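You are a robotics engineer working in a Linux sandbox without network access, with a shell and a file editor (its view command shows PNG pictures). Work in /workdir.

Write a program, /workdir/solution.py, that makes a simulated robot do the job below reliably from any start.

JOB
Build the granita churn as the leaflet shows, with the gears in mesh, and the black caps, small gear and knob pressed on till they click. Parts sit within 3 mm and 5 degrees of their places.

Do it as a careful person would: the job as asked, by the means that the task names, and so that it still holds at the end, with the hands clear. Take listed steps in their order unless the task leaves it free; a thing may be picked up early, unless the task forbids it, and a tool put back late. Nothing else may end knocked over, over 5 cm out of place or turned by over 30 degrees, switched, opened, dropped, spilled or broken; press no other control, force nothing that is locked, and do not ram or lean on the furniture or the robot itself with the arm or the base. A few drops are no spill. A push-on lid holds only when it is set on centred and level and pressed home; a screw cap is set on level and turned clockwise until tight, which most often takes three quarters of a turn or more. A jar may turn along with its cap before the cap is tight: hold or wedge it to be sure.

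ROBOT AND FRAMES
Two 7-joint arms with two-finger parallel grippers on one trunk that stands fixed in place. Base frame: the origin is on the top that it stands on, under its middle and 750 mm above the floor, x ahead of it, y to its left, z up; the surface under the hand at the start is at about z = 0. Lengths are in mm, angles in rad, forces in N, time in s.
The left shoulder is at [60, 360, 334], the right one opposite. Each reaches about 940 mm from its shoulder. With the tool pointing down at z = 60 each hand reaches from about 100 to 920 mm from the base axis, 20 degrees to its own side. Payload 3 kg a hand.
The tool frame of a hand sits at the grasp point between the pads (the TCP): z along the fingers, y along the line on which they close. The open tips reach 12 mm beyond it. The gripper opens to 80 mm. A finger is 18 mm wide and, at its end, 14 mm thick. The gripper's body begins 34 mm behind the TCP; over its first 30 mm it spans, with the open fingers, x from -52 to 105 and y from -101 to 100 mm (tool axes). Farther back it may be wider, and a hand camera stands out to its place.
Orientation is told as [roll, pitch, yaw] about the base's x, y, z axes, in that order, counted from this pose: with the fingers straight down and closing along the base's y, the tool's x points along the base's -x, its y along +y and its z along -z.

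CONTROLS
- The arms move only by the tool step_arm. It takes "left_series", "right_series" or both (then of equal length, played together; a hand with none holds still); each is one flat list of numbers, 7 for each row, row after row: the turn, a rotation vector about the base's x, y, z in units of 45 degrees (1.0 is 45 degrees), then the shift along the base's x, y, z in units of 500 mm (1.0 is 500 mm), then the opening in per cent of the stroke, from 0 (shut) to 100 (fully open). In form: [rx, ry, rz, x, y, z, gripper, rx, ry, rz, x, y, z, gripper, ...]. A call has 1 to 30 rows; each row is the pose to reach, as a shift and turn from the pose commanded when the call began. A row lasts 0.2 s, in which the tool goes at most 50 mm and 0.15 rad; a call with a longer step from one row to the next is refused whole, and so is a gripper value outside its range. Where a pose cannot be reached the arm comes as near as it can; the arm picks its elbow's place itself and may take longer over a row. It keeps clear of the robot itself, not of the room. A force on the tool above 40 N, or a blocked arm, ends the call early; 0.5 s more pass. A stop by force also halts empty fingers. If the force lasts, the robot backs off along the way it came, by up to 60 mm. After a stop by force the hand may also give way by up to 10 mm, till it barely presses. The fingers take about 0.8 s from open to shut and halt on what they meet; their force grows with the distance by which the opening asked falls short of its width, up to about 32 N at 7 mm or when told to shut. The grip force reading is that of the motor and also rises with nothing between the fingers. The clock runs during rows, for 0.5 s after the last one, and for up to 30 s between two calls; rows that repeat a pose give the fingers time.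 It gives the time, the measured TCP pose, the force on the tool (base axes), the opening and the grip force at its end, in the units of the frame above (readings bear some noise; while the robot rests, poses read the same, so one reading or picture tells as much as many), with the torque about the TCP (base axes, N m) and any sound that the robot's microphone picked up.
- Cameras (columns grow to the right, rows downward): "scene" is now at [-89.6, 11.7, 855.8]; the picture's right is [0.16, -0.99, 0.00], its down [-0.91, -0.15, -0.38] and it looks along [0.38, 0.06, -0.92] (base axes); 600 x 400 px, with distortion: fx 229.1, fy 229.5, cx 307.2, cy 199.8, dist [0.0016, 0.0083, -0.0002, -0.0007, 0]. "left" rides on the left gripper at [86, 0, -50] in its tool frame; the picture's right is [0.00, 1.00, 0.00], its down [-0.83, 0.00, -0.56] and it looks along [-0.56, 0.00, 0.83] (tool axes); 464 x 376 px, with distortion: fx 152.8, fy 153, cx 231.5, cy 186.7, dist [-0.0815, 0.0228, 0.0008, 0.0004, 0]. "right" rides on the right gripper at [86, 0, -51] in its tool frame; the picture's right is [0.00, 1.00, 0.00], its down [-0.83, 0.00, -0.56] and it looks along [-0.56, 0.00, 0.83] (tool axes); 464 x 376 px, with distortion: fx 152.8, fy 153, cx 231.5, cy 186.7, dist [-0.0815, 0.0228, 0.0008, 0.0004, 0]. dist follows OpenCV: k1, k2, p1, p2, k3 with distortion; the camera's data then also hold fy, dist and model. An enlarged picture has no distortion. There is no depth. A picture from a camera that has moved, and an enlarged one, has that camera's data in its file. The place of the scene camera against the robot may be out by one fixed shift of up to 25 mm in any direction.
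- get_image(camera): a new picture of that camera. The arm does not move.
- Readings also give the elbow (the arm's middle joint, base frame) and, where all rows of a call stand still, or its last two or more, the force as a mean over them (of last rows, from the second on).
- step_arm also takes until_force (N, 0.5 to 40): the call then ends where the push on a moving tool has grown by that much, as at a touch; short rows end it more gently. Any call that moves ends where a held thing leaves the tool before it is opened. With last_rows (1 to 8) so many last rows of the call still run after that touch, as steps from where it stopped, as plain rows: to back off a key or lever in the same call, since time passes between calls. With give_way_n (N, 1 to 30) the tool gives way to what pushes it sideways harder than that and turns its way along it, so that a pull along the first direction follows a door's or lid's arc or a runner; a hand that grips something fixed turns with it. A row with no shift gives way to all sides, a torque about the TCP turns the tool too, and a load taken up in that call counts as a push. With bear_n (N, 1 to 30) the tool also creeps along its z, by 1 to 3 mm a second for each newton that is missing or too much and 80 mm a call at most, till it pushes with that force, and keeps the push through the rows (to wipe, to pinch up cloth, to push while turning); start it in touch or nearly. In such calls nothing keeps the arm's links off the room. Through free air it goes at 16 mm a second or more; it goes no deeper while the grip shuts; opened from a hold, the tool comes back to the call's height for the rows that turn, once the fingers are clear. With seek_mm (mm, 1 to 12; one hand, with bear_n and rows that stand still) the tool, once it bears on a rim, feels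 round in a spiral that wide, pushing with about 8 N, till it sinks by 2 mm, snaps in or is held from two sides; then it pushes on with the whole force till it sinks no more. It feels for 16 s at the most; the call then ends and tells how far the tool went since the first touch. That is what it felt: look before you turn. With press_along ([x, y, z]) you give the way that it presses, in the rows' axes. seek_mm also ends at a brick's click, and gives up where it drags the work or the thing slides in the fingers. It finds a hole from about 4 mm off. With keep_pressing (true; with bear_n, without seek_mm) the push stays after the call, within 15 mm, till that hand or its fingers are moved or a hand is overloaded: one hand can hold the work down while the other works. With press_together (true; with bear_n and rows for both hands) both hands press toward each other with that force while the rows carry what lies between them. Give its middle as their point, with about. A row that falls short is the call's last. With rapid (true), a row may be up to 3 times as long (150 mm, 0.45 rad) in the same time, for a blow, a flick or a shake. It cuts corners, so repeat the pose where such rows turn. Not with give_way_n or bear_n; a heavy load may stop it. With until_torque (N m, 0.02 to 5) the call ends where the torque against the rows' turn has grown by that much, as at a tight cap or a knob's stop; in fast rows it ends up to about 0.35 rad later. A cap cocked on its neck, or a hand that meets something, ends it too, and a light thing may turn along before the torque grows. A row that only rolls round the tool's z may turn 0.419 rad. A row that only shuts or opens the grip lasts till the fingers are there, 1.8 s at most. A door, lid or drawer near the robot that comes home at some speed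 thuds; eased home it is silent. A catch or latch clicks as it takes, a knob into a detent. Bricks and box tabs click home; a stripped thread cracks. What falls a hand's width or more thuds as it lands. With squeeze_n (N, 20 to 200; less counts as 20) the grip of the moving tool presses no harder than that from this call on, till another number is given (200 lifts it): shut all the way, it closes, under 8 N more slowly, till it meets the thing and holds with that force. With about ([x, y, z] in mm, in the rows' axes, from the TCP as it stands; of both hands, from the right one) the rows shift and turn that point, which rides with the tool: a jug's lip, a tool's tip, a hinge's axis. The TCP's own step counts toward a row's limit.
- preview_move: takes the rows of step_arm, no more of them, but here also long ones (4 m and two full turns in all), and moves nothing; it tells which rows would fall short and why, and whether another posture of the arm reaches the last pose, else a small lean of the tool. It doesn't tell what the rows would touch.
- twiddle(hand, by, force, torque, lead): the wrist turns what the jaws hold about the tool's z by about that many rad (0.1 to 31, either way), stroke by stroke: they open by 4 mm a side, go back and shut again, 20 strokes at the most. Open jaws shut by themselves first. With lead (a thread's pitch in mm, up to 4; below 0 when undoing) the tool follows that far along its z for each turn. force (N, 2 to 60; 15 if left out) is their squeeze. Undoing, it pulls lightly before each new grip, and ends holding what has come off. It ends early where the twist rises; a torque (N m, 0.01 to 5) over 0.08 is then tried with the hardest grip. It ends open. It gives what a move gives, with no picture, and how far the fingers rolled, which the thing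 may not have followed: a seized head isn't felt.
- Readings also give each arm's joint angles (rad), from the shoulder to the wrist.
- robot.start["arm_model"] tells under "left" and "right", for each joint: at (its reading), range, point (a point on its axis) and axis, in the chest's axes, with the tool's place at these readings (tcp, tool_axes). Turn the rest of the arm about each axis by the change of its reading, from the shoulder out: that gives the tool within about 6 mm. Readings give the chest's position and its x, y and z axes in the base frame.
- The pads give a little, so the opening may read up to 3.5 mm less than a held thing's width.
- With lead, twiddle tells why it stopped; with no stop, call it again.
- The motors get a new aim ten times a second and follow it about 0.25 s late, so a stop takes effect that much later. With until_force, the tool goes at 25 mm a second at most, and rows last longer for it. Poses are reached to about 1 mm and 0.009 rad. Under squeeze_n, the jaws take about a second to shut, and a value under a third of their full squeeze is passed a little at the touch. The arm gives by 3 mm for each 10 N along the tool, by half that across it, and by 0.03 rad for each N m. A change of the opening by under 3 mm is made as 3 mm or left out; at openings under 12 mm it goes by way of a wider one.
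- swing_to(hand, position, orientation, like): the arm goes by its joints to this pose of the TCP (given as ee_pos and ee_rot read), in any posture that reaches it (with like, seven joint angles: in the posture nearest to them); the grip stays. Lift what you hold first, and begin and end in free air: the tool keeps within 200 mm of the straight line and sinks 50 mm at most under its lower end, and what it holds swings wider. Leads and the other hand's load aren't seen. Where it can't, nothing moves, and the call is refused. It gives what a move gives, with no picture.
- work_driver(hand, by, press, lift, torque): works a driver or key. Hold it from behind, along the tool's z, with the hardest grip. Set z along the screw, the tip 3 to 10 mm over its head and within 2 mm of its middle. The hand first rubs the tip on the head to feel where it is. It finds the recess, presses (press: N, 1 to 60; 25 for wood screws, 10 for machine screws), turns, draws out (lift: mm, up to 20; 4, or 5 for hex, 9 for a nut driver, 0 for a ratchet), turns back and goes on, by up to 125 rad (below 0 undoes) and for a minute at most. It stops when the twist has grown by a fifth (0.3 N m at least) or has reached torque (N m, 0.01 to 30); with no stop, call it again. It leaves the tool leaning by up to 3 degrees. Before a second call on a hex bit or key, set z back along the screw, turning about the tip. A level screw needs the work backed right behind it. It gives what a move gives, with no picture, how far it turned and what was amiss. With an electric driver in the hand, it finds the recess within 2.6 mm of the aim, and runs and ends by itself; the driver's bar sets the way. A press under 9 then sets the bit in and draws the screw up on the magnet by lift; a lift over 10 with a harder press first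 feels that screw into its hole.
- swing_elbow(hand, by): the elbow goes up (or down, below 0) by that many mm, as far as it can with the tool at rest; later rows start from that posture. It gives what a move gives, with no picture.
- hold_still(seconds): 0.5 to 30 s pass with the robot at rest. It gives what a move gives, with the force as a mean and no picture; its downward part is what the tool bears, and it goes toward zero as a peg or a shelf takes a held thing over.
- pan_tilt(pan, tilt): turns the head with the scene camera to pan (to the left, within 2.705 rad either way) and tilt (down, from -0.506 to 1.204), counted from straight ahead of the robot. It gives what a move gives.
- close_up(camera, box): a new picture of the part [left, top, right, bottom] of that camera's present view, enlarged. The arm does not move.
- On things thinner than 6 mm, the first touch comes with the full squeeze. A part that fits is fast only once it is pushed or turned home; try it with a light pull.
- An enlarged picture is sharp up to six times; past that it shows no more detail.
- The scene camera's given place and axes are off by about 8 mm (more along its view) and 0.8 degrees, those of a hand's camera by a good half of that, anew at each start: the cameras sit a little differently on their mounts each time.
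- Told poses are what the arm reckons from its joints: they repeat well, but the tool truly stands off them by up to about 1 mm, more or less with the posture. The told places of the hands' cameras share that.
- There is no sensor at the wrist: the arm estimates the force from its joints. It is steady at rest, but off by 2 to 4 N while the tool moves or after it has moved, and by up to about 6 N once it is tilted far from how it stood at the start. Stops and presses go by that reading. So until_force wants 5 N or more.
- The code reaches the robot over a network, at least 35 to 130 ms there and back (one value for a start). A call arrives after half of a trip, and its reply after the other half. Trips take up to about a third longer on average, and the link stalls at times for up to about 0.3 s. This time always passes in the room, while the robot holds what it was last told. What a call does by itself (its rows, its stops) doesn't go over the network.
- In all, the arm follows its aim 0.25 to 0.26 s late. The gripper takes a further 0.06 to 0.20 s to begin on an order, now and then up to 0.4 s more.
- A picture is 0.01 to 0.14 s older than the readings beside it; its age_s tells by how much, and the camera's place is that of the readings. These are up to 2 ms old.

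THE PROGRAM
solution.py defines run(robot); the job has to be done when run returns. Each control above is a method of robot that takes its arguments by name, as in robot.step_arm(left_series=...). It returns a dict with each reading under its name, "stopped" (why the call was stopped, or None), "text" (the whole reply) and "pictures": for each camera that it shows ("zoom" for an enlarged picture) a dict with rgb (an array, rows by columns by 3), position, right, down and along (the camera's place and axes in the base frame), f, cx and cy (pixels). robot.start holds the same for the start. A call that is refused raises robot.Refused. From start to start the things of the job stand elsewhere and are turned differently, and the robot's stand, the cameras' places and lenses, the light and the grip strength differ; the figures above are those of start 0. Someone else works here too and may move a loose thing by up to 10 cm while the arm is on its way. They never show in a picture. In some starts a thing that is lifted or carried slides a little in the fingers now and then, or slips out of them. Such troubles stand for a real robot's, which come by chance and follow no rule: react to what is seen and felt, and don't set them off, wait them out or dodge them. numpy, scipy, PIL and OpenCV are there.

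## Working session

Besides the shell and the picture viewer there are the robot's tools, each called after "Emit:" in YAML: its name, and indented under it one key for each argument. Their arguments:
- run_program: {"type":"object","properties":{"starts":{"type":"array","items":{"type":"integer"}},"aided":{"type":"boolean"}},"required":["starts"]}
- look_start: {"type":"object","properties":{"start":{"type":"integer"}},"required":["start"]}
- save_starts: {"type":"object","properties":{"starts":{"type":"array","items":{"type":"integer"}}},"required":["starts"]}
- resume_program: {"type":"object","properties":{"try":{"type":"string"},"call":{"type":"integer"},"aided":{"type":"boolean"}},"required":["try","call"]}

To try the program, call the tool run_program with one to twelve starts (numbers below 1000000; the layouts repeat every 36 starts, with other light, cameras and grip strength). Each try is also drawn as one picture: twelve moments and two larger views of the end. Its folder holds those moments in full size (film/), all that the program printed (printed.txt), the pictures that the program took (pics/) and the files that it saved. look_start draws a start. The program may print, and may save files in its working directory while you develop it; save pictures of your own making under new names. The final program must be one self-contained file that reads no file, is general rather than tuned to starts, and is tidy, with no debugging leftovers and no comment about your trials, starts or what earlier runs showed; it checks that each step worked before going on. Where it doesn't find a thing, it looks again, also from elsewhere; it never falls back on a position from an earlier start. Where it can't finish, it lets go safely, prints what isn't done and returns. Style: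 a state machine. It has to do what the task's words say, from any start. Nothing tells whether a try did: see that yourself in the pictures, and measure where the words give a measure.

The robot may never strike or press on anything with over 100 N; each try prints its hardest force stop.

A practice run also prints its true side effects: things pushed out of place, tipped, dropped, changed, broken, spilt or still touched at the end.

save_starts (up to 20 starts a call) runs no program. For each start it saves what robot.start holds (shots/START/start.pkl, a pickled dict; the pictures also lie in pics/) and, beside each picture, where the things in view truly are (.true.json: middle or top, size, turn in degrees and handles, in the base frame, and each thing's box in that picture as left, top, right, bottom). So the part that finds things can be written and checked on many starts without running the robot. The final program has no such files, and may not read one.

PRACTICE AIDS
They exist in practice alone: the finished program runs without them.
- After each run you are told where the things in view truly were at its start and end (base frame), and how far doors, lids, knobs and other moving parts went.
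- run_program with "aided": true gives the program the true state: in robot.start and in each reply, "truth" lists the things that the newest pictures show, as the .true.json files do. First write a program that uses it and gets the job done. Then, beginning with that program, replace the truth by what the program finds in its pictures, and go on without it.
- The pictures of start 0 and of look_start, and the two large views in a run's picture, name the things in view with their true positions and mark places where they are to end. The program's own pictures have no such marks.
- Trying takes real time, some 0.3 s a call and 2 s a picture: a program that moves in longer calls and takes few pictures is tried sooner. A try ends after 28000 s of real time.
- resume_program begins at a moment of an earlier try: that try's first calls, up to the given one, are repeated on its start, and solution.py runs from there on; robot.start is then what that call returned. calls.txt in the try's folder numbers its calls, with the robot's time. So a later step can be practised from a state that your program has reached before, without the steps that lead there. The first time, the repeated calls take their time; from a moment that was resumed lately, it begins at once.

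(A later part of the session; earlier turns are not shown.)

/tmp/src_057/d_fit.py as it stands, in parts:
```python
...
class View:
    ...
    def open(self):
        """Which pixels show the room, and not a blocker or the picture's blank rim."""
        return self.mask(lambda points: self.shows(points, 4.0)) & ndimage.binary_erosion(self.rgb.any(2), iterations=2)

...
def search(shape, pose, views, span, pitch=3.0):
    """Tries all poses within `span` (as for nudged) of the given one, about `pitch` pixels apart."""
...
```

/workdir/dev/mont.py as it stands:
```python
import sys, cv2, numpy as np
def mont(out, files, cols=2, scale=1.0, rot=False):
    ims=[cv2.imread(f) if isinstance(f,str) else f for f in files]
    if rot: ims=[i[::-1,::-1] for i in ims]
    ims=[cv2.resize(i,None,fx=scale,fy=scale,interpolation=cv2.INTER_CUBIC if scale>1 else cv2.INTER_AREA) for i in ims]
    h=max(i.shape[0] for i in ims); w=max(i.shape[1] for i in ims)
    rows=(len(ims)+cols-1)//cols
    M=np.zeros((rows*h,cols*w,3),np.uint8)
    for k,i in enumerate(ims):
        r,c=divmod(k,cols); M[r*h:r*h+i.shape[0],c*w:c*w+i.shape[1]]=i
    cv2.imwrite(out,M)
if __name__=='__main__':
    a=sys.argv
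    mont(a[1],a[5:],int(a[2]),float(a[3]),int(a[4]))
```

```bash
cd /workdir; cat > dev/near.sh <<'E'
#!/bin/bash
for f in /workdir/runs/$1_start*/log.txt; do echo "== $(basename $(dirname $f))"; awk '/ STATE /{st=$3" "$5" "$6} /TROUBLE|seek_mm|bear_n|MISPLACED|MISSING|REFUSED|pop|STATE (tug|retake|push_home|trim_margins|set_down|seek_stand)/{print $1, "["st"]", substr($0,8,400)} /HELD off/{if(!h[st]++) print $1,"["st"]",substr($0,8,100)}' $f | sed 's/  */ /g; s/step_ . (3, \[0.0, 0.0, 0.0\], 0) {.bear_n.: 12, .seek_mm.: 3, .press_along.: \[0, 0, -1\]}/SEEK/; s/the .* tool went since the first touch/went/; s/ calls [0-9]*//; s/ calls\]/]/' | cut -c1-${2:-170}; done
E
chmod +x dev/near.sh; dev/near.sh 059
```

```text
== 059_start307
279.1 [set_down chiller pack] STATE set_down 3 chiller pack
511.2 [set_down bridge] STATE set_down 7 bridge
662.1 [tug chiller pack] STATE tug 10 chiller pack
709.9 [seek_stand chiller pack] STATE seek_stand 10 chiller pack
746.8 [carry small gear] HELD off small gear [ 2.6 0.7 -0.7] tilt 1 1
765.4 [lower small gear] SEEK -> [362.1, 65.5, 179.6] F [0.6, 1.3, 0.9] gap 15.3 stopped in row 3 (right hand): it sank and bears again, or is held from two sides {'went'
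790.3 [approach large gear] TROUBLE the large gear is not where it was
891.5 [set_down knob] STATE set_down 12 knob
== 059_start308
172.4 [insert chiller pack] HELD off chiller pack [ 0.9 1.1 -1.9] tilt 0 1
212.1 [carry chiller pack] HELD off chiller pack [-1.3 2.4 0.2] tilt 1 0
269.7 [set_down chiller pack] STATE set_down 3 chiller pack
491.3 [carry bridge] HELD off gear bridge [0.8 2.1 0.6] tilt 0 0
493.4 [set_down bridge] STATE set_down 7 bridge
493.4 [set_down bridge] HELD off gear bridge [1.7 0.3 1.9] tilt 0 0
533.4 [lower bridge] HELD off gear bridge [-0.3 0.5 1.1] tilt 8 0
537.1 [lower bridge] SEEK -> [389.0, 24.1, 152.7] F [-0.6, 1.2, 0.2] gap 29.8 stopped in row 3 (right hand): it sank and bears again, or is held from two sides {'went': [
669.4 [lower small gear] SEEK -> [393.0, 22.7, 176.4] F [0.2, 0.8, 1.5] gap 15.8 stopped in row 3 (left hand): it sank and bears again, or is held from two sides {'went':
756.7 [set_down knob] STATE set_down 12 knob
== 059_start309
131.3 [insert chiller pack] HELD off chiller pack [ 0.6 0.5 -2.5] tilt 0 0
223.8 [carry chiller pack] HELD off chiller pack [-0.5 -1.2 -4.5] tilt 0 1
506.0 [insert cap] HELD off locking cap [-0.3 -1.3 -2.1] tilt 1 0
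568.8 [tug chiller pack] STATE tug 10 chiller pack
603.3 [seek_stand chiller pack] STATE seek_stand 10 chiller pack
642.0 [lower small gear] SEEK -> [339.1, -108.6, 177.2] F [-1.3, 0.1, 2.1] gap 15.9 stopped in row 3 (right hand): it sank and bears again, or is held from two sides {'we
731.0 [carry knob] HELD off crank knob [-0.9 0.2 0.2] tilt 91 88
742.5 [set_down knob] STATE set_down 12 knob
== 059_start310
189.3 [insert chiller pack] HELD off chiller pack [ 0.4 -0.4 2.6] tilt 1 1
318.2 [carry can] TROUBLE the right hand has lost its load
510.0 [set_down bridge] STATE set_down 7 bridge
721.1 [lower large gear] SEEK -> [425.4, 20.8, 166.2] F [0.7, -0.6, 3.4] gap 50.3 stopped in row 3 (left hand): it sank and bears again, or is held from two sides {'went'
== 059_start311
355.3 [carry paddle] TROUBLE the left hand has lost its load
401.0 [carry paddle] HELD off churn paddle [ 2.3 -0.7 -0.4] tilt 90 90
758.4 [set_down knob] STATE set_down 12 knob
== 059_start312
484.9 [set_down bridge] STATE set_down 7 bridge
510.8 [carry bridge] HELD off gear bridge [2.4 0.2 0.8] tilt 0 0
515.5 [insert bridge] HELD off gear bridge [-0.2 2.6 0.4] tilt 0 1
523.3 [lower bridge] HELD off gear bridge [0.2 2.5 1. ] tilt 0 0
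527.1 [lower bridge] SEEK -> [391.4, -154.3, 164.2] F [-1.9, 1.1, 0.7] gap 29.8 stopped in row 3 (left hand): it sank and bears again, or is held from two sides {'went': 
608.6 [carry cap] HELD off locking cap [ 1. 2.4 -0.2] tilt 1 1
667.1 [lower small gear] SEEK -> [387.5, -150.4, 177.2] F [1.6, 0.8, 0.6] gap 15.8 stopped in row 3 (left hand): it sank and bears again, or is held from two sides {'went
704.2 [insert large gear] HELD off large gear [-0.3 -2.2 0.4] tilt 0 0
== 059_start313
317.1 [grasp can] TROUBLE the can is not where it was
359.2 [carry can] HELD off freezing can [ 2.1 0.7 -0.2] tilt 0 0
364.4 [insert can] HELD off freezing can [ 2.3 -1.2 -0.4] tilt 0 0
533.0 [lower bridge] SEEK -> [412.5, 41.4, 166.3] F [-2.8, -0.4, -0.2] gap 29.8 stopped in row 3 (left hand): it sank and bears again, or is held from two sides {'went': 
541.0 [lower bridge] SEEK -> [410.7, 41.4, 166.3] F [0.0, -1.5, -0.6] gap 29.8 stopped in row 3 (left hand): it sank and bears again, or is held from two sides {'went': [
547.2 [lower bridge] SEEK -> [412.5, 42.1, 165.7] F [-0.8, -0.7, -2.0] gap 29.8 stopped in row 3 (left hand): it sank and bears again, or is held from two sides {'went': 
```

```bash
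cd /workdir; awk '$1>=515 && $1<=560' runs/059_start313/log.txt | grep -v edges | sed 's/  */ /g; s/stopped in row//; s/: it sank and bears again, or is held from two sides/ SANK/' | cut -c1-215; echo; awk '$1>=520 && $1<=550' runs/059_start308/log.txt | grep -v edges | sed 's/  */ /g; s/stopped in row//; s/: it sank and bears again, or is held from two sides/ SANK/' | cut -c1-215
```

```text
 515.3 step_ l (4, [-1.9, -1.0, 95.1], 0) -> [190.0, -116.0, 144.7] F [-0.9, -1.9, -1.7] gap 29.8 
 515.3 fit fit_load [ 0.07 -0.01 0.33 0.1 -0.3 -0.02] 0.96
 517.5 swing l -> [410.7, 42.8, 224.9] F [-1.0, -1.2, -1.3] gap 29.8 
 517.5 STATE insert 7 bridge calls 396
 517.5 fit fit_load [-0.19 -0.09 0.02 0.08 0.17 0.02] 0.95
 517.5 fit sight_stand [ 0.27 -0.97 0.03 0. 0. 0.11] 1.0
 519.0 step_ l (2, [-0.1, -0.5, -30.1], 0) -> [410.4, 42.9, 194.8] F [0.1, -1.1, -0.3] gap 29.8 
 519.8 step_ l (1, [0.2, -0.6, -0.0], 0) -> [410.3, 41.7, 194.7] F [-0.8, -1.2, 0.0] gap 29.8 
 520.6 step_ l (1, [0.3, 0.6, 0.1], 0) -> [411.3, 43.1, 195.3] F [-0.9, -1.2, -2.3] gap 29.8 
 521.5 step_ l (1, [-0.7, -0.8, -0.5], 0) -> [410.2, 41.8, 194.8] F [-1.7, -1.6, -1.8] gap 29.8 
 521.5 fit fit_load [-0.08 0.05 -0.08 0.01 -0.04 0.04] 0.94
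 521.5 fit sight_stand [-0.17 -0.03 0.02 0. 0. 0.01] 1.0
 522.6 step_ l (1, [0.1, 0.5, -11.6], 0) -> [410.1, 43.0, 182.9] F [0.3, -2.2, -1.6] gap 29.8 
 523.4 step_ l (1, [0.2, -0.7, 0.3], 0) -> [410.4, 41.8, 182.9] F [-0.1, -1.4, -1.5] gap 29.8 
 523.4 STATE lower 7 bridge calls 406
 525.6 step_ l (8, [-0.0, -0.0, -12.0], 0) {'until_force': 7.0} -> [411.1, 41.6, 171.0] F [-1.2, -1.4, -0.8] gap 29.8 
 527.0 step_ l (4, [-0.0, -0.0, -12.3], 0) {'until_force': 7.0} -> [411.1, 41.6, 166.4] F [-0.6, -1.2, 0.8] gap 29.8  4 (left hand): TOUCH 
 528.1 step_ l (2, [-0.0, -0.0, -7.7], 0) {'until_force': 7.0} -> [411.3, 41.5, 166.4] F [-0.9, -1.7, 0.5] gap 29.8  2 (left hand): TOUCH 
 528.1 fit fit_load [-0.04 0.01 -0.02 -0.01 0.07 0. ] 0.95
 533.0 step_ l (3, [0.0, 0.0, 0.0], 0) {'bear_n': 12, 'seek_mm': 3, 'press_along': [0, 0, -1]} -> [412.5, 41.4, 166.3] F [-2.8, -0.4, -0.2] gap 29.8  3 (left hand) SANK {'the left tool went since the first touch': [
 534.3 step_ l (6, [-0.0, -0.0, -8.6], 0) {'until_force': 7.0} -> [412.5, 41.5, 166.3] F [-0.6, -1.0, -0.3] gap 29.8  3 (left hand): TOUCH 
 534.3 fit fit_load [-0.08 0.02 -0.01 -0.01 0.01 -0.02] 0.96
 541.0 step_ l (3, [0.0, 0.0, 0.0], 0) {'bear_n': 12, 'seek_mm': 3, 'press_along': [0, 0, -1]} -> [410.7, 41.4, 166.3] F [0.0, -1.5, -0.6] gap 29.8  3 (left hand) SANK {'the left tool went since the first touch': [-
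 542.4 step_ l (6, [-0.0, -0.0, -8.6], 0) {'until_force': 7.0} -> [410.8, 41.3, 166.3] F [-1.2, -1.1, 0.4] gap 29.8  4 (left hand): TOUCH 
 542.4 fit fit_load [-0.03 0. -0.09 -0. 0.02 0.02] 0.96
 547.2 step_ l (3, [0.0, 0.0, 0.0], 0) {'bear_n': 12, 'seek_mm': 3, 'press_along': [0, 0, -1]} -> [412.5, 42.1, 165.7] F [-0.8, -0.7, -2.0] gap 29.8  3 (left hand) SANK {'the left tool went since the first touch': [
 549.0 step_ l (6, [-0.0, -0.0, -8.1], 0) {'until_force': 7.0} -> [412.5, 42.3, 157.9] F [-1.0, -1.9, -1.4] gap 29.8 
 549.0 STATE press 7 bridge calls 418
 551.0 step_ l (8, [-0.0, -0.0, -9.3], 0) {'until_force': 10.0} -> [412.6, 42.1, 155.5] F [-1.0, -1.9, -0.9] gap 29.8  7 (left hand): TOUCH 
 551.0 STATE release 7 bridge calls 419
 552.0 step_ l (1, [0.0, 0.0, 0.0], 39) -> [412.6, 42.1, 155.4] F [-1.0, -2.0, -0.4] gap 38.8 
 553.2 step_ l (3, [0.0, 0.0, 35.8], 39) -> [412.7, 42.2, 191.0] F [-0.7, -2.2, -1.6] gap 38.8 
 554.2 step_ l (2, [-2.1, 1.0, 34.1], 39) -> [411.0, 43.4, 225.5] F [-1.2, -1.2, -0.3] gap 38.8 
 554.2 STATE check 7 bridge calls 422
 555.5 step_ l (1, [0.0, 0.0, 0.0], 80) -> [411.0, 42.9, 225.7] F [-1.0, -1.6, -0.8] gap 80.0 
 556.6 swing l -> [407.7, 42.7, 260.0] F [0.7, -1.4, -0.6] gap 80.0 
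 556.6 NEW gear bridge [409.0, 43.0, 153.0] -12.0 0 was [[188, -115, 13]]
 559.3 swing l -> [407.7, 42.8, 260.0] F [-0.4, -0.8, -0.7] gap 80.0 
 559.3 fit sight_stand [ 0.67 0.35 0. 0. 0. -0.12] 0.96
 559.3 fit <genexpr> [ 0.7 0.06 0.52 0. 0. -0.2 ] 0.87
 559.3 fit <genexpr> [ 0.69 0.05 -0.94 0. 0. -0.2 ] 0.86
 559.3 local bridge [ 0.7 0.06 141.02 0. 0. -0.2 ] merit 1 mine [409.2 42.9 153.4] true [409.0, 43.0, 153.0] yaw -12.0 tilt 0 z [140.0, 166.0]
 559.3 STATE choose 8 bridge calls 429
 559.3 plan cap left cost 1.88 grasp 19 0.0 fetch 0.08 [ 355. -238. 14. 0. 0. -120.] bring 1.8 [492. 26. 164. 0. 0. 48.] cpu 0.5
 559.3 STATE approach 8 cap calls 429

 520.0 swing r -> [261.2, 154.6, 182.0] F [0.6, 1.2, -1.2] gap 29.8 
 522.1 swing r -> [389.2, 25.2, 223.3] F [-0.5, 0.5, -1.6] gap 29.8 
 522.1 STATE insert 7 bridge calls 413
 522.1 fit fit_load [-0.1 0.05 -0.03 0.15 0.08 -0.03] 0.92
 522.1 fit fit_load [-0.1 0.05 -0.03 0.15 0.08 -0.03] 0.92
 522.1 fit fit_load [-0.13 0.09 -2.37 0. 0.36 -0.03] 0.77
 522.1 fit fit_load [ 0.24 0.03 -4.29 -0.1 0.39 0.19] 0.66
 522.1 fit fit_load [-0.14 0. -1.16 0.03 -4.15 0. ] 0.25
 522.1 fit fit_load [-0.57 -0.01 -0.13 -0. -0.4 0.05] 0.08
 524.4 step_ r (2, [-0.2, -0.9, -31.3], 0) -> [388.4, 23.9, 192.0] F [-0.5, 1.9, -2.2] gap 29.8 
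 525.2 step_ r (1, [0.6, 0.4, -0.0], 0) -> [389.7, 24.4, 191.5] F [-0.3, 1.6, -1.6] gap 29.8 
 526.0 step_ r (1, [-0.7, -0.1, 0.5], 0) -> [388.6, 23.8, 192.5] F [1.0, 1.8, -0.9] gap 29.8 
 526.8 step_ r (1, [0.4, 0.5, -0.5], 0) -> [388.7, 23.9, 192.2] F [0.7, 1.2, -0.5] gap 29.8 
 526.8 fit fit_load [-0.01 -0.16 -0.02 0.34 -0.01 0.03] 0.96
 527.8 step_ r (1, [0.3, 0.6, -11.7], 0) -> [389.5, 24.8, 179.9] F [0.0, 1.5, 0.7] gap 29.8 
 528.6 step_ r (1, [-0.5, -0.3, 0.6], 0) -> [388.8, 24.7, 181.1] F [-0.3, 1.4, 0.4] gap 29.8 
 528.6 STATE lower 7 bridge calls 423
 530.9 step_ r (8, [-0.0, -0.0, -12.0], 0) {'until_force': 7.0} -> [389.2, 25.0, 170.2] F [-0.5, 0.6, 2.6] gap 29.8 
 532.3 step_ r (4, [-0.0, -0.0, -14.2], 0) {'until_force': 7.0} -> [388.2, 25.2, 164.4] F [0.8, 1.2, -0.4] gap 29.8  4 (right hand): TOUCH 
 533.4 step_ r (3, [-0.0, -0.0, -8.4], 0) {'until_force': 7.0} -> [388.2, 24.9, 164.4] F [0.4, 1.3, -1.0] gap 29.8  3 (right hand): TOUCH 
 533.4 HELD off gear bridge [-0.3 0.5 1.1] tilt 8 0
 533.4 fit fit_load [-0.5 -0.22 -0.42 0.26 -4.99 -0.2 ] 0.55
 533.4 fit fit_load [ 0.94 0.01 0.18 0.03 -1.19 0.34] 0.91
 533.4 fit fit_load [ 0.89 0.15 -1.4 -0.14 -6.03 0.21] 0.74
 533.4 fit fit_load [-0.89 0.1 0.18 -0.02 -1.52 0.16] 0.33
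 533.4 fit fit_load [-1.39 0.1 -0.69 -0.1 0.31 0.13] 0.33
 533.4 fit fit_load [-0.62 0.05 -0.34 -0.13 0.27 0.15] 0.22
 537.1 step_ r (3, [0.0, 0.0, 0.0], 0) {'bear_n': 12, 'seek_mm': 3, 'press_along': [0, 0, -1]} -> [389.0, 24.1, 152.7] F [-0.6, 1.2, 0.2] gap 29.8  3 (right hand) SANK {'the right tool went since the first touch': [
 537.1 STATE press 7 bridge calls 428
 538.6 step_ r (6, [-0.0, -0.0, -7.0], 0) {'until_force': 10.0} -> [389.2, 24.1, 152.7] F [-0.3, 2.2, 0.3] gap 29.8  5 (right hand): TOUCH 
 538.6 STATE release 7 bridge calls 429
 540.2 step_ r (1, [0.0, 0.0, 0.0], 39) -> [389.2, 24.1, 152.7] F [-0.3, 1.8, -0.1] gap 38.7 
 541.4 step_ r (3, [0.0, 0.0, 35.8], 39) -> [389.0, 23.8, 188.9] F [-0.5, 2.6, -0.1] gap 38.7 
 542.4 step_ r (2, [0.1, 0.6, 34.5], 39) -> [389.2, 24.5, 222.7] F [0.7, 1.7, 0.1] gap 38.7 
 542.4 STATE check 7 bridge calls 432
 543.8 step_ r (1, [0.0, 0.0, 0.0], 80) -> [389.3, 24.5, 222.5] F [0.8, 2.0, 0.3] gap 80.0 
 544.8 swing r -> [391.2, 24.2, 260.6] F [-0.2, 0.8, -0.2] gap 80.0 
 544.8 NEW gear bridge [391.0, 25.0, 153.0] 171.0 0 was [[248, 43, 13], [241, 181, 13]]
 547.4 swing r -> [390.9, 24.1, 260.0] F [-1.2, 1.3, -0.8] gap 80.0 
 547.4 fit sight_stand [ 0.29 1.79 -0.1 0. 0. -0.85] 0.91
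 547.4 fit <genexpr> [ 0.52 -1.07 -1.22 0. 0. 0.03] 0.78
 547.4 fit <genexpr> [0.33 0.36 0.13 0. 0. 0.04] 0.79
 547.4 local bridge [ 0.33 -1.14 139.13 0. 0. 0.04] merit 1 mine [390.3 23.5 151.3] true [391.0, 25.0, 153.0] yaw 171.0 tilt 0 z [140.0, 166.0]
 547.4 STATE choose 8 bridge calls 439
 547.4 plan cap right cost 1.44 grasp 19 0.0 fetch 0.04 [ 441. -278. 14. 0. 0. -45.] bring 1.4 [307. 37. 163. 0. 0. -25.] cpu 1.7
 547.4 STATE approach 8 cap calls 439
```

```bash
cd /workdir; cat > dev/slips.py <<'E'
import glob,re,sys
for f in sorted(glob.glob('runs/*/log.txt')):
    L=open(f).read().splitlines()
    if any('FORCED' in l for l in L): continue
    for i,l in enumerate(L):
        if 'TROUBLE' in l and 'lost its load' in l:
            k=max(j for j in range(i) if ' STATE ' in L[j]);w=L[k].split()
            moves=[m for m in L[k:i] if 'step_' in m or 'swing' in m]
            pos=re.search(r'-> (\[.*?\])',moves[-1]).group(1) if moves else ''
            new=next((re.search(r'NEW .*?(\[.*?\]) (\S+) (\S+)',m).groups() for m in L[i:i+120] if 'NEW' in m and w[4] in m),None)
            end=next((m.split()[0] for m in L[i:] if re.search(r'STATE choose %d '%(int(w[3])+1),m)),'NEVER')
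            print(f[5:-8].replace('start',''),w[2],w[4],'move',len(moves),moves[-1].split()[1] if moves else '',pos,'->',new,'took',end if end=='NEVER' else round(float(end)-float(w[0])))
E
python3 dev/slips.py | awk '$1>="042"'
```

```text
043_139 carry cap move 3 swing [322.3, -309.5, 209.5] -> ('[341.0, -322.0, 9.0]', '-28.0', '180') took NEVER
044_101 carry cap move 3 swing [273.0, -171.4, 187.4] -> ('[211.0, -369.0, 10.0]', '-106.0', '90') took 75
044_123 carry chiller move 1 step_ [343.4, 385.8, 123.6] -> ('[351.0, 387.0, 47.0]', '24.0', '0') took 71
044_123 carry chiller move 1 step_ [265.0, 290.2, 124.5] -> ('[266.0, 289.0, 47.0]', '111.0', '0') took 93
044_123 carry bridge move 1 step_ [230.4, -147.1, 47.9] -> ('[234.0, -151.0, 13.0]', '-156.0', '0') took 63
044_130 carry chiller move 2 step_ [415.1, 238.0, 220.6] -> ('[350.0, 265.0, 10.0]', '-123.0', '90') took 69
044_130 carry chiller move 2 step_ [321.0, 201.2, 217.7] -> ('[376.0, 144.0, 33.0]', '-136.0', '90') took NEVER
044_66 carry chiller move 2 step_ [477.6, 244.1, 217.1] -> ('[462.0, -51.0, 59.0]', '-101.0', '0') took 79
044_66 carry knob move 3 swing [535.7, -289.8, 198.6] -> ('[693.0, -378.0, 9.0]', '-55.0', '87') took 186
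044_66 set_down knob move 2 step_ [236.2, -132.7, 31.0] -> ('[241.0, -142.0, 9.0]', '-149.0', '87') took 133
045_153 carry chiller move 2 step_ [451.3, 190.4, 210.8] -> ('[451.0, 199.0, 47.0]', '-65.0', '0') took 67
045_157 carry chiller move 2 step_ [290.6, 56.7, 137.1] -> ('[289.0, 79.0, 47.0]', '93.0', '0') took 104
045_157 carry chiller move 3 swing [369.5, 3.8, 260.3] -> ('[367.0, 11.0, 47.0]', '-138.0', '0') took 63
046_180 carry chiller move 3 swing [445.9, 226.2, 268.0] -> ('[488.0, 335.0, 10.0]', '54.0', '90') took 216
046_181 carry chiller move 2 step_ [489.8, 149.2, 218.4] -> ('[491.0, 147.0, 47.0]', '101.0', '0') took 111
046_181 carry chiller move 2 step_ [491.4, 147.8, 208.3] -> ('[469.0, 55.0, 33.0]', '-153.0', '90') took 68
046_184 carry paddle move 2 step_ [416.6, -343.3, 252.9] -> ('[506.0, -315.0, 27.0]', '-20.0', '90') took NEVER
046_192 lower chiller move 2 step_ [369.2, -186.8, 120.1] -> ('[369.0, -187.0, 59.0]', '0.0', '0') took 17
046_192 carry can move 1 step_ [375.2, 81.1, 141.6] -> ('[359.0, 49.0, 53.0]', '-6.0', '0') took 88
046_192 carry lid move 2 step_ [182.6, 89.9, 154.1] -> ('[186.0, 90.0, 14.0]', '-109.0', '0') took 64
048_189 grasp chiller move 6 step_ [450.9, 189.2, 122.0] -> ('[445.0, 194.0, 47.0]', '-69.0', '0') took NEVER
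048_194 grasp chiller move 6 step_ [471.8, 301.2, 122.9] -> None took NEVER
050_247 carry bridge move 3 swing [413.0, -200.3, 212.4] -> ('[430.0, -223.0, 10.0]', '30.0', '127') took NEVER
051_218 carry can move 2 step_ [386.8, 44.4, 211.3] -> ('[390.0, 51.0, 53.0]', '97.0', '0') took 81
051_218 carry knob move 3 swing [314.5, 17.1, 173.6] -> ('[280.0, -9.0, 9.0]', '176.0', '87') took 83
051_220 carry bridge move 2 step_ [360.0, -376.4, 145.6] -> ('[348.0, -380.0, 10.0]', '99.0', '127') took NEVER
054_216 carry chiller move 1 step_ [260.6, 120.6, 124.8] -> ('[392.0, -40.0, 59.0]', '-1.0', '0') took 91
054_227 carry knob move 3 swing [264.5, -241.6, 165.0] -> ('[264.0, -254.0, 9.0]', '-146.0', '87') took 147
055_231 carry large move 1 step_ [55.1, -166.1, 50.7] -> ('[51.0, -163.0, 13.0]', '158.0', '0') took 96
055_232 carry chiller move 1 step_ [305.5, 359.6, 124.2] -> ('[308.0, 361.0, 47.0]', '-5.0', '0') took 89
055_232 carry cap move 2 step_ [257.8, -397.9, 147.9] -> ('[263.0, -421.0, 10.0]', '163.0', '88') took 127
055_232 carry cap move 3 swing [299.3, -387.1, 118.7] -> ('[425.0, -398.0, 9.0]', '-115.0', '0') took 72
055_233 carry chiller move 2 step_ [231.1, 221.8, 219.4] -> ('[188.0, 151.0, 10.0]', '-60.0', '90') took 67
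055_233 carry chiller move 3 swing [246.8, 148.7, 192.6] -> ('[253.0, 176.0, 10.0]', '-82.0', '90') took 113
055_233 carry bridge move 2 step_ [321.2, 141.1, 142.7] -> ('[318.0, 139.0, 13.0]', '30.0', '0') took 71
055_234 carry chiller move 1 step_ [117.0, 79.7, 124.2] -> ('[122.0, 76.0, 47.0]', '-178.0', '0') took 80
055_239 carry chiller move 3 swing [306.4, 60.5, 308.4] -> ('[418.0, 31.0, 33.0]', '26.0', '90') took 82
057_248 carry chiller move 2 step_ [409.9, 199.8, 219.3] -> ('[404.0, -35.0, 59.0]', '8.0', '0') took 79
057_261 carry chiller move 2 step_ [427.3, 295.3, 219.0] -> ('[428.0, 294.0, 47.0]', '115.0', '0') took 82
057_261 carry cap move 2 step_ [388.2, -330.8, 144.0] -> ('[378.0, -331.0, 9.0]', '-123.0', '0') took 78
059_310 carry can move 3 swing [188.0, 19.2, 256.9] -> ('[169.0, 16.0, 53.0]', '-176.0', '0') took 77
059_311 carry paddle move 2 step_ [415.3, -252.1, 251.9] -> ('[378.0, -367.0, 27.0]', '3.0', '90') took 90
```

```bash
cd /workdir; echo -n "chiller pack,can,paddle,lid,bridge,cap,small gear,large gear,knob" > dev/drops.txt; cat solution.py
```

```text
import sys; sys.path.insert(0,'/workdir/dev')
from debug import run
```

Emit:
run_program:
  starts: [314,316,318,320,322,324]
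  aided: true

```text
start 314: the program ran to its end; ended at 1859 s after 1217 calls; force stops 0; side effects: none; picture: runs/060_start314/film.png
truly, at the start (base frame, mm): churn stand middle [369.0, 20.0, 82.0], turned -90.0 degrees; chiller pack middle [255.0, 24.0, 47.0], turned 89.0 degrees; chiller pack middle [257.0, 328.0, 47.0], turned -33.0 degrees; chiller pack middle [470.0, 332.0, 47.0], turned 87.0 degrees; chiller pack middle [489.0, 38.0, 47.0], turned 112.0 degrees; freezing can middle [373.0, 228.0, 53.0], turned -22.0 degrees; churn paddle middle [340.0, -164.0, 75.0], turned -2.0 degrees; can lid middle [175.0, 238.0, 14.0], turned 173.0 degrees; gear bridge middle [149.0, -12.0, 13.0], turned -111.0 degrees; large gear middle [144.0, -176.0, 13.0], turned -4.0 degrees; locking cap middle [287.0, -234.0, 9.0], turned -95.0 degrees; locking cap middle [199.0, -345.0, 9.0], turned 5.0 degrees; small gear middle [476.0, -226.0, 11.0], turned -73.0 degrees; crank knob middle [394.0, -262.0, 9.0], turned 3.0 degrees; leaflet middle [630.0, 54.0, 133.0], turned -90.0 degrees; press spindle middle [425.0, 435.0, 31.0], turned -90.0 degrees
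truly, at the end (base frame, mm): churn stand middle [369.0, 20.0, 82.0], turned -90.0 degrees; chiller pack middle [314.0, 20.0, 59.0], turned 90.0 degrees; chiller pack middle [370.0, -35.0, 59.0], turned -179.0 degrees; chiller pack middle [371.0, 76.0, 59.0], turned 0.0 degrees; chiller pack middle [426.0, 20.0, 59.0], turned -90.0 degrees; freezing can middle [370.0, 21.0, 65.0], turned 54.0 degrees; churn paddle middle [370.0, 21.0, 91.0], turned -2.0 degrees; can lid middle [370.0, 21.0, 124.0], turned -80.0 degrees; gear bridge middle [369.0, 21.0, 153.0], turned -90.0 degrees; large gear middle [369.0, -16.0, 164.0], turned -93.0 degrees; locking cap middle [370.0, -65.0, 159.0], turned -148.0 degrees; locking cap middle [370.0, 105.0, 159.0], turned 107.0 degrees; small gear middle [370.0, 21.0, 162.0], turned 32.0 degrees; crank knob middle [354.0, -15.0, 180.0], turned -91.0 degrees
carry: forced drop
carry: the right hand has lost its load
grasp: the chiller pack is not where it was
grasp: the chiller pack is not where it was
carry: forced drop
carry: forced drop
carry: forced drop
carry: forced drop
carry: forced drop
approach: the left arm cannot reach down as planned
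carry: the left hand has lost its load
carry: forced drop
carry: forced drop
carry: forced drop
The churn is built.
real 1212 cpu 309 MB 814

start 316: the program ran to its end; ended at 547 s after 331 calls; force stops 0; side effects: none; picture: runs/060_start316/film.png
truly, at the start (base frame, mm): churn stand middle [393.0, -474.0, 82.0], turned -87.0 degrees; chiller pack middle [174.0, -480.0, 47.0], turned -8.0 degrees; chiller pack middle [186.0, -151.0, 47.0], turned 61.0 degrees; chiller pack middle [470.0, -186.0, 47.0], turned -61.0 degrees; chiller pack middle [491.0, -272.0, 47.0], turned -88.0 degrees; freezing can middle [409.0, -297.0, 53.0], turned -83.0 degrees; churn paddle middle [290.0, -663.0, 75.0], turned 77.0 degrees; can lid middle [260.0, -302.0, 14.0], turned -94.0 degrees; gear bridge middle [261.0, -494.0, 13.0], turned -79.0 degrees; large gear middle [131.0, -623.0, 13.0], turned -1.0 degrees; locking cap middle [432.0, -751.0, 9.0], turned -26.0 degrees; small gear middle [145.0, -770.0, 11.0], turned 82.0 degrees; crank knob middle [442.0, -670.0, 9.0], turned 58.0 degrees; leaflet middle [632.0, 220.0, 133.0], turned -90.0 degrees; handwheel middle [515.0, -40.0, 9.0], turned -90.0 degrees; press spindle middle [425.0, -65.0, 31.0], turned -90.0 degrees
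truly, at the end (base frame, mm): churn stand middle [393.0, -474.0, 82.0], turned -87.0 degrees; chiller pack middle [450.0, -470.0, 59.0], turned -87.0 degrees; chiller pack middle [398.0, -530.0, 59.0], turned -177.0 degrees; chiller pack middle [201.0, -191.0, 10.0], turned -135.0 degrees; chiller pack middle [339.0, -477.0, 59.0], turned -87.0 degrees; freezing can middle [409.0, -297.0, 53.0], turned -83.0 degrees; churn paddle middle [290.0, -663.0, 75.0], turned 77.0 degrees; can lid middle [260.0, -302.0, 14.0], turned -94.0 degrees; gear bridge middle [261.0, -494.0, 13.0], turned -79.0 degrees; large gear middle [131.0, -623.0, 13.0], turned -1.0 degrees; locking cap middle [432.0, -751.0, 9.0], turned -26.0 degrees; locking cap middle [382.0, -635.0, 9.0], turned -54.0 degrees; small gear middle [145.0, -770.0, 11.0], turned 82.0 degrees; crank knob middle [442.0, -670.0, 9.0], turned 58.0 degrees
carry: forced drop
grasp: the chiller pack is not where it was
trim_margins: there is no clear way to take the chiller pack
trim_margins: there is no clear way to take the chiller pack
trim_margins: there is no clear way to take the chiller pack
trim_margins: there is no clear way to take the chiller pack
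trim_margins: there is no clear way to take the chiller pack
Not done: chiller pack, can, paddle, lid, bridge, cap, cap, small gear, large gear, knob
real 470 cpu 169 MB 664

start 318: the program ran to its end; ended at 794 s after 522 calls; force stops 0; side effects: none; picture: runs/060_start318/film.png
truly, at the start (base frame, mm): churn stand middle [405.0, -41.0, 82.0], turned -101.0 degrees; chiller pack middle [249.0, 340.0, 47.0], turned 160.0 degrees; chiller pack middle [312.0, 137.0, 47.0], turned 150.0 degrees; chiller pack middle [477.0, 244.0, 47.0], turned 133.0 degrees; chiller pack middle [309.0, 215.0, 47.0], turned 175.0 degrees; freezing can middle [424.0, 130.0, 53.0], turned 81.0 degrees; churn paddle middle [449.0, -237.0, 75.0], turned -90.0 degrees; can lid middle [126.0, 132.0, 14.0], turned 14.0 degrees; gear bridge middle [194.0, -17.0, 13.0], turned -38.0 degrees; large gear middle [328.0, -311.0, 13.0], turned -8.0 degrees; locking cap middle [284.0, -124.0, 9.0], turned -121.0 degrees; locking cap middle [105.0, -197.0, 9.0], turned -115.0 degrees; small gear middle [309.0, -392.0, 11.0], turned -36.0 degrees; crank knob middle [570.0, -281.0, 9.0], turned 8.0 degrees; leaflet middle [609.0, -14.0, 133.0], turned -90.0 degrees; granita pot middle [280.0, -615.0, 28.0], turned -90.0 degrees
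truly, at the end (base frame, mm): churn stand middle [405.0, -41.0, 82.0], turned -101.0 degrees; chiller pack middle [461.0, -51.0, 59.0], turned 79.0 degrees; chiller pack middle [417.0, 14.0, 59.0], turned 169.0 degrees; chiller pack middle [396.0, -96.0, 59.0], turned -11.0 degrees; chiller pack middle [351.0, -31.0, 59.0], turned -101.0 degrees; freezing can middle [406.0, -41.0, 65.0], turned 79.0 degrees; churn paddle middle [534.0, -216.0, 73.0], turned -107.0 degrees; can lid middle [126.0, 132.0, 14.0], turned 14.0 degrees; gear bridge middle [194.0, -17.0, 13.0], turned -38.0 degrees; large gear middle [328.0, -311.0, 13.0], turned -8.0 degrees; locking cap middle [284.0, -124.0, 9.0], turned -121.0 degrees; locking cap middle [105.0, -197.0, 9.0], turned -115.0 degrees; small gear middle [309.0, -392.0, 11.0], turned -36.0 degrees; crank knob middle [570.0, -281.0, 9.0], turned 8.0 degrees
carry: forced drop
carry: forced drop
grasp: the fingers did not close on the can as they should
carry: forced drop
trim_margins: there is no clear way to take the paddle
trim_margins: there is no clear way to take the paddle
trim_margins: there is no clear way to take the paddle
trim_margins: there is no clear way to take the paddle
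trim_margins: there is no clear way to take the paddle
Not done: paddle, lid, bridge, cap, cap, small gear, large gear, knob
real 546 cpu 153 MB 908

start 320: the program ran to its end; ended at 1462 s after 986 calls; force stops 0; side effects: none; picture: runs/060_start320/film.png
truly, at the start (base frame, mm): churn stand middle [395.0, 19.0, 82.0], turned -83.0 degrees; chiller pack middle [410.0, 199.0, 47.0], turned 17.0 degrees; chiller pack middle [511.0, 240.0, 47.0], turned -39.0 degrees; chiller pack middle [85.0, 124.0, 47.0], turned 139.0 degrees; chiller pack middle [260.0, 310.0, 47.0], turned 177.0 degrees; freezing can middle [283.0, 191.0, 53.0], turned 9.0 degrees; churn paddle middle [371.0, -237.0, 75.0], turned 124.0 degrees; can lid middle [126.0, -43.0, 14.0], turned -59.0 degrees; gear bridge middle [259.0, -10.0, 13.0], turned -82.0 degrees; large gear middle [79.0, -155.0, 13.0], turned -13.0 degrees; locking cap middle [327.0, -152.0, 9.0], turned -101.0 degrees; locking cap middle [367.0, -150.0, 9.0], turned 94.0 degrees; small gear middle [165.0, -259.0, 11.0], turned -75.0 degrees; crank knob middle [216.0, -179.0, 9.0], turned 165.0 degrees; leaflet middle [618.0, -106.0, 133.0], turned -86.0 degrees; granita pot middle [280.0, -565.0, 28.0], turned -90.0 degrees
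truly, at the end (base frame, mm): churn stand middle [395.0, 19.0, 82.0], turned -83.0 degrees; chiller pack middle [340.0, 13.0, 59.0], turned 97.0 degrees; chiller pack middle [388.0, 76.0, 59.0], turned 7.0 degrees; chiller pack middle [403.0, -36.0, 59.0], turned -173.0 degrees; chiller pack middle [452.0, 27.0, 59.0], turned 97.0 degrees; freezing can middle [395.0, 19.0, 65.0], turned 45.0 degrees; churn paddle middle [394.0, 18.0, 91.0], turned -82.0 degrees; can lid middle [395.0, 19.0, 124.0], turned 14.0 degrees; gear bridge middle [395.0, 19.0, 153.0], turned -83.0 degrees; large gear middle [28.0, -177.0, 8.0], turned -149.0 degrees; locking cap middle [407.0, -65.0, 159.0], turned -21.0 degrees; locking cap middle [385.0, 104.0, 159.0], turned -78.0 degrees; small gear middle [395.0, 19.0, 162.0], turned -83.0 degrees; crank knob middle [216.0, -179.0, 9.0], turned 165.0 degrees
carry: forced drop
carry: forced drop
carry: forced drop
carry: forced drop
carry: the right hand has lost its load
grasp: the fingers did not close on the bridge as they should
carry: forced drop
carry: forced drop
carry: forced drop
trim_margins: there is no clear way to take the large gear
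trim_margins: there is no clear way to take the large gear
trim_margins: there is no clear way to take the large gear
trim_margins: there is no clear way to take the large gear
trim_margins: there is no clear way to take the large gear
Not done: large gear, knob
real 928 cpu 197 MB 1055

start 322: the program ran to its end; ended at 1523 s after 1055 calls; force stops 0; side effects: none; picture: runs/060_start322/film.png
truly, at the start (base frame, mm): churn stand middle [331.0, -19.0, 82.0], turned 131.0 degrees; chiller pack middle [326.0, 346.0, 47.0], turned -82.0 degrees; chiller pack middle [144.0, 253.0, 47.0], turned -114.0 degrees; chiller pack middle [485.0, 293.0, 47.0], turned 30.0 degrees; chiller pack middle [514.0, 399.0, 47.0], turned 169.0 degrees; freezing can middle [379.0, 239.0, 53.0], turned -84.0 degrees; churn paddle middle [416.0, -227.0, 75.0], turned 158.0 degrees; can lid middle [233.0, 217.0, 14.0], turned -101.0 degrees; gear bridge middle [101.0, 88.0, 13.0], turned 95.0 degrees; large gear middle [415.0, -369.0, 13.0], turned -138.0 degrees; locking cap middle [191.0, -179.0, 9.0], turned 101.0 degrees; locking cap middle [320.0, -223.0, 9.0], turned 3.0 degrees; small gear middle [171.0, -281.0, 11.0], turned -147.0 degrees; crank knob middle [481.0, -49.0, 9.0], turned -87.0 degrees; leaflet middle [611.0, 38.0, 133.0], turned -92.0 degrees; granita pot middle [280.0, -565.0, 28.0], turned -90.0 degrees
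truly, at the end (base frame, mm): churn stand middle [243.0, -71.0, 82.0], turned 132.0 degrees; chiller pack middle [205.0, -29.0, 59.0], turned -139.0 degrees; chiller pack middle [202.0, -109.0, 59.0], turned 132.0 degrees; chiller pack middle [284.0, -32.0, 59.0], turned -47.0 degrees; chiller pack middle [281.0, -112.0, 59.0], turned 42.0 degrees; freezing can middle [243.0, -70.0, 65.0], turned 167.0 degrees; churn paddle middle [244.0, -71.0, 91.0], turned -138.0 degrees; can lid middle [245.0, -70.0, 124.0], turned -118.0 degrees; gear bridge middle [243.0, -71.0, 153.0], turned 132.0 degrees; large gear middle [218.0, -43.0, 164.0], turned 134.0 degrees; locking cap middle [185.0, -8.0, 159.0], turned 40.0 degrees; locking cap middle [299.0, -134.0, 159.0], turned 56.0 degrees; small gear middle [244.0, -71.0, 162.0], turned 165.0 degrees; crank knob middle [229.0, -33.0, 180.0], turned 76.0 degrees
carry: forced drop
carry: forced drop
grasp: the can is not where it was
carry: forced drop
carry: forced drop
carry: forced drop
carry: forced drop
carry: forced drop
carry: forced drop
trim_margins: there is no clear way to take the knob
carry: forced drop
The churn is built.
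real 965 cpu 202 MB 731

start 324: the program ran to its end; ended at 1393 s after 985 calls; force stops 0; side effects: none; picture: runs/060_start324/film.png
truly, at the start (base frame, mm): churn stand middle [391.0, 16.0, 82.0], turned -91.0 degrees; chiller pack middle [246.0, 17.0, 47.0], turned -96.0 degrees; chiller pack middle [402.0, 329.0, 47.0], turned 159.0 degrees; chiller pack middle [260.0, 122.0, 47.0], turned -88.0 degrees; chiller pack middle [153.0, 188.0, 47.0], turned 117.0 degrees; freezing can middle [433.0, 212.0, 53.0], turned 134.0 degrees; churn paddle middle [455.0, -192.0, 75.0], turned -15.0 degrees; can lid middle [204.0, 337.0, 14.0], turned 14.0 degrees; gear bridge middle [147.0, 20.0, 13.0], turned -114.0 degrees; large gear middle [233.0, -217.0, 13.0], turned -87.0 degrees; locking cap middle [221.0, -106.0, 9.0], turned -68.0 degrees; locking cap middle [55.0, -239.0, 9.0], turned -131.0 degrees; small gear middle [351.0, -253.0, 11.0], turned 113.0 degrees; crank knob middle [276.0, -315.0, 9.0], turned -19.0 degrees; leaflet middle [621.0, 86.0, 133.0], turned -89.0 degrees; granita pot middle [280.0, -565.0, 28.0], turned -90.0 degrees
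truly, at the end (base frame, mm): churn stand middle [391.0, 16.0, 82.0], turned -91.0 degrees; chiller pack middle [392.0, 72.0, 59.0], turned 179.0 degrees; chiller pack middle [336.0, 18.0, 59.0], turned 89.0 degrees; chiller pack middle [390.0, -39.0, 59.0], turned -1.0 degrees; chiller pack middle [448.0, 16.0, 59.0], turned 89.0 degrees; freezing can middle [393.0, 16.0, 65.0], turned 75.0 degrees; churn paddle middle [392.0, 18.0, 91.0], turned 89.0 degrees; can lid middle [393.0, 17.0, 124.0], turned 29.0 degrees; gear bridge middle [393.0, 17.0, 153.0], turned -91.0 degrees; large gear middle [392.0, -19.0, 164.0], turned -86.0 degrees; locking cap middle [391.0, -69.0, 159.0], turned 55.0 degrees; locking cap middle [393.0, 101.0, 159.0], turned 153.0 degrees; small gear middle [392.0, 18.0, 162.0], turned 146.0 degrees; crank knob middle [377.0, -20.0, 180.0], turned 13.0 degrees
carry: forced drop
approach: the chiller pack is not where it was
carry: forced drop
carry: forced drop
carry: forced drop
carry: forced drop
carry: forced drop
carry: forced drop
carry: forced drop
carry: forced drop
The churn is built.
real 904 cpu 198 MB 858
```

```bash
cd /workdir; : > dev/drops.txt; for s in 316 318 320; do echo == $s; n=$(grep -n "FORCED" runs/060_start$s/log.txt | tail -1 | cut -d: -f1); tail -n +$n runs/060_start$s/log.txt | grep -E "NEW|identify|plan |TROUBLE|STATE (tug|set_down|make_room)|anyhow|cand" | sed 's/  */ /g' | cut -c1-230 | head -24; done; python3 dev/mont.py /tmp/m1.png 3 1 0 $(ls runs/060_start316/dbg/*inspect* | tail -3) $(ls runs/060_start318/dbg/*inspect* | tail -3) $(ls runs/060_start320/dbg/*inspect* | tail -3)
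```

```text
== 316
 123.5 NEW chiller pack [392.0, -135.0, 10.0] -135.0 90 was [[174, -480, 47], [186, -151, 47], [470, -186, 47], [491, -272, 47]]
 130.3 cand chiller pack [(0.86, 1, [393, -136, 135]), (0.35, 0, [492, -272, 92]), (0.29, 2, [374, -138, -137]), (0.29, 2, [412, -120, -43]), (0.28, 1, [373, -116, -45]), (0.26, 1, [414, -158, -45]), (0.23, 1, [418, -112, 132])]
 141.9 identify chiller pack 3 0.78 (1, '', array([ 425.9 , -169.14, 10.05, 90. , 0. , -135.33])) mine [ 392.8 -135.7 10.1] true [392.0, -135.0, 10.0] yaw -135.0 tilt 90 z [0.0, 20.0]
 141.9 plan chiller pack right cost 3.2 grasp 66 0.7 fetch 0.93 [ 491. -273. 89. -0. 11. 1.] bring 2.27 [ 339. -479. 101. 0. 11. 3.] cpu 2.7
 188.3 NEW chiller pack [339.0, -477.0, 59.0] -87.0 0 was [[186, -151, 47], [470, -186, 47], [491, -272, 47], [392, -135, 10]]
 191.0 plan chiller pack left cost 1.72 grasp 20 0.0 fetch 0.18 [ 186. -152. 88. 0. 0. -119.] bring 1.24 [ 500. -180. 88. 0. 0. -120.] cpu 8.5
 222.9 STATE set_down 1 chiller pack calls 150
 233.2 plan chiller pack right cost 3.79 grasp 66 0.7 fetch 0.84 [ 500. -180. 89. 0. 11. -30.] bring 2.65 [ 398. -529. 101. 0. 11. 93.] cpu 0.5
 243.1 NEW chiller pack [500.0, -179.0, 47.0] 60.0 0 was [[470, -186, 47], [491, -272, 47], [392, -135, 10], [339, -477, 59]]
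 285.5 NEW chiller pack [398.0, -530.0, 59.0] -177.0 0 was 
 288.3 plan chiller pack right cost 5.99 grasp 20 2.2 fetch 4.09 [ 176. -480. 90. -0. 46. -8.] bring 1.89 [ 242. -160. 90. 0. 46. 0.] cpu 6.4
 318.4 STATE set_down 2 chiller pack calls 215
 327.8 plan chiller pack right cost 3.98 grasp 66 1.2 fetch 2.09 [ 240. -159. 90. 0. 23. 90.] bring 1.89 [ 452. -471. 102. 0. 23. 3.] cpu 1.2
 332.4 NEW chiller pack [239.0, -160.0, 47.0] 0.0 0 was 
 371.9 NEW chiller pack [450.0, -470.0, 59.0] -87.0 0 was 
 374.7 STATE make_room 3 chiller pack calls 261
 374.7 STATE tug 3 chiller pack calls 261
 403.4 plan chiller pack left cost 11.71 grasp 66 6.2 fetch 8.53 [ 386. -186. 13. 0. 0. -45.] bring 2.88 [ 230. -143. 13. 0. 0. 120.] cpu 3.0
 418.3 NEW chiller pack [371.0, -171.0, 10.0] -135.0 90 was 
 423.9 NEW chiller pack [295.0, -136.0, 10.0] -135.0 90 was 
 423.9 TROUBLE the chiller pack is not where it was
 435.7 cand chiller pack [(0.83, 1, [295, -138, 136]), (0.31, 2, [293, -144, -65]), (0.28, 2, [293, -117, -135]), (0.26, 1, [266, -107, 135]), (0.25, 0, [311, -143, 143]), (0.24, 1, [325, -167, 136]), (0.23, 2, [330, -153, 45])]
 447.6 anyhow 0.77 1 PROPPED [ 328.56 -170.24 6.91 89.98 -0.14 -134.66]
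 447.6 identify chiller pack 3 0.77 (1, 'PROPPED', array([ 328.56, -170.24, 6.91, 89.98, -0.14, -134.66])) mine [ 295.1 -137.2 6.9] true [295.0, -136.0, 10.0] yaw -135.0 tilt 90 z [0.0, 20.0]
== 318
 736.3 NEW churn paddle [534.0, -216.0, 73.0] -107.0 41 was [[449, -237, 75]]
 742.7 cand paddle [(0.45, 1, [526, -169, 102]), (0.44, 1, [526, -211, -173]), (0.44, 0, [516, -216, 84]), (0.39, 1, [554, -249, -52]), (0.3, 0, [442, -95, 35]), (0.3, 1, [490, -235, -158]), (0.2, 1, [730, -361, 98])]
 742.7 anyhow 0.66 0 PROPPED [ 488.75 -232.42 16.44 31.58 -27.62 147.18]
 757.6 anyhow 0.68 0 PROPPED [ 488.63 -232.18 16.55 -31.34 27.62 -32.76]
 757.6 identify paddle 3 0.68 (0, 'PROPPED', array([ 488.63, -232.18, 16.55, -31.34, 27.62, -32.76])) mine [ 522.5 -223.1 65.9] true [534.0, -216.0, 73.0] yaw -107.0 tilt 41 z [-17.0, 164.0]
 757.6 STATE make_room 5 paddle calls 519
 757.6 TROUBLE there is no clear way to take the paddle
 757.6 STATE make_room 5 paddle calls 519
 757.6 TROUBLE there is no clear way to take the paddle
 757.6 STATE make_room 5 paddle calls 519
 757.6 TROUBLE there is no clear way to take the paddle
 757.6 STATE make_room 5 paddle calls 519
 757.6 TROUBLE there is no clear way to take the paddle
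 757.6 STATE make_room 5 paddle calls 519
 757.6 TROUBLE there is no clear way to take the paddle
== 320
1416.1 NEW large gear [28.0, -177.0, 8.0] -149.0 160 was [[79, -155, 13]]
1423.8 cand large gear [(0.59, 0, [25, -178, -165])]
1423.8 anyhow 0.81 0 PROPPED [ 27.17 -173.83 19.37 157.63 1.62 31.88]
1444.0 anyhow 0.75 0 PROPPED [ 26.88 -173.61 20.06 159.79 4.09 46.78]
1444.0 identify large gear 3 0.75 (0, 'PROPPED', array([ 26.88, -173.61, 20.06, 159.79, 4.09, 46.78])) mine [ 28.1 -175.3 10.8] true [28.0, -177.0, 8.0] yaw -149.0 tilt 160 z [-13.0, 29.0]
1444.0 STATE make_room 11 large gear calls 983
1444.0 TROUBLE there is no clear way to take the large gear
1444.0 STATE make_room 11 large gear calls 983
1444.0 TROUBLE there is no clear way to take the large gear
1444.0 STATE make_room 11 large gear calls 983
1444.0 TROUBLE there is no clear way to take the large gear
1444.0 STATE make_room 11 large gear calls 983
1444.0 TROUBLE there is no clear way to take the large gear
1444.0 STATE make_room 11 large gear calls 983
1444.0 TROUBLE there is no clear way to take the large gear
```

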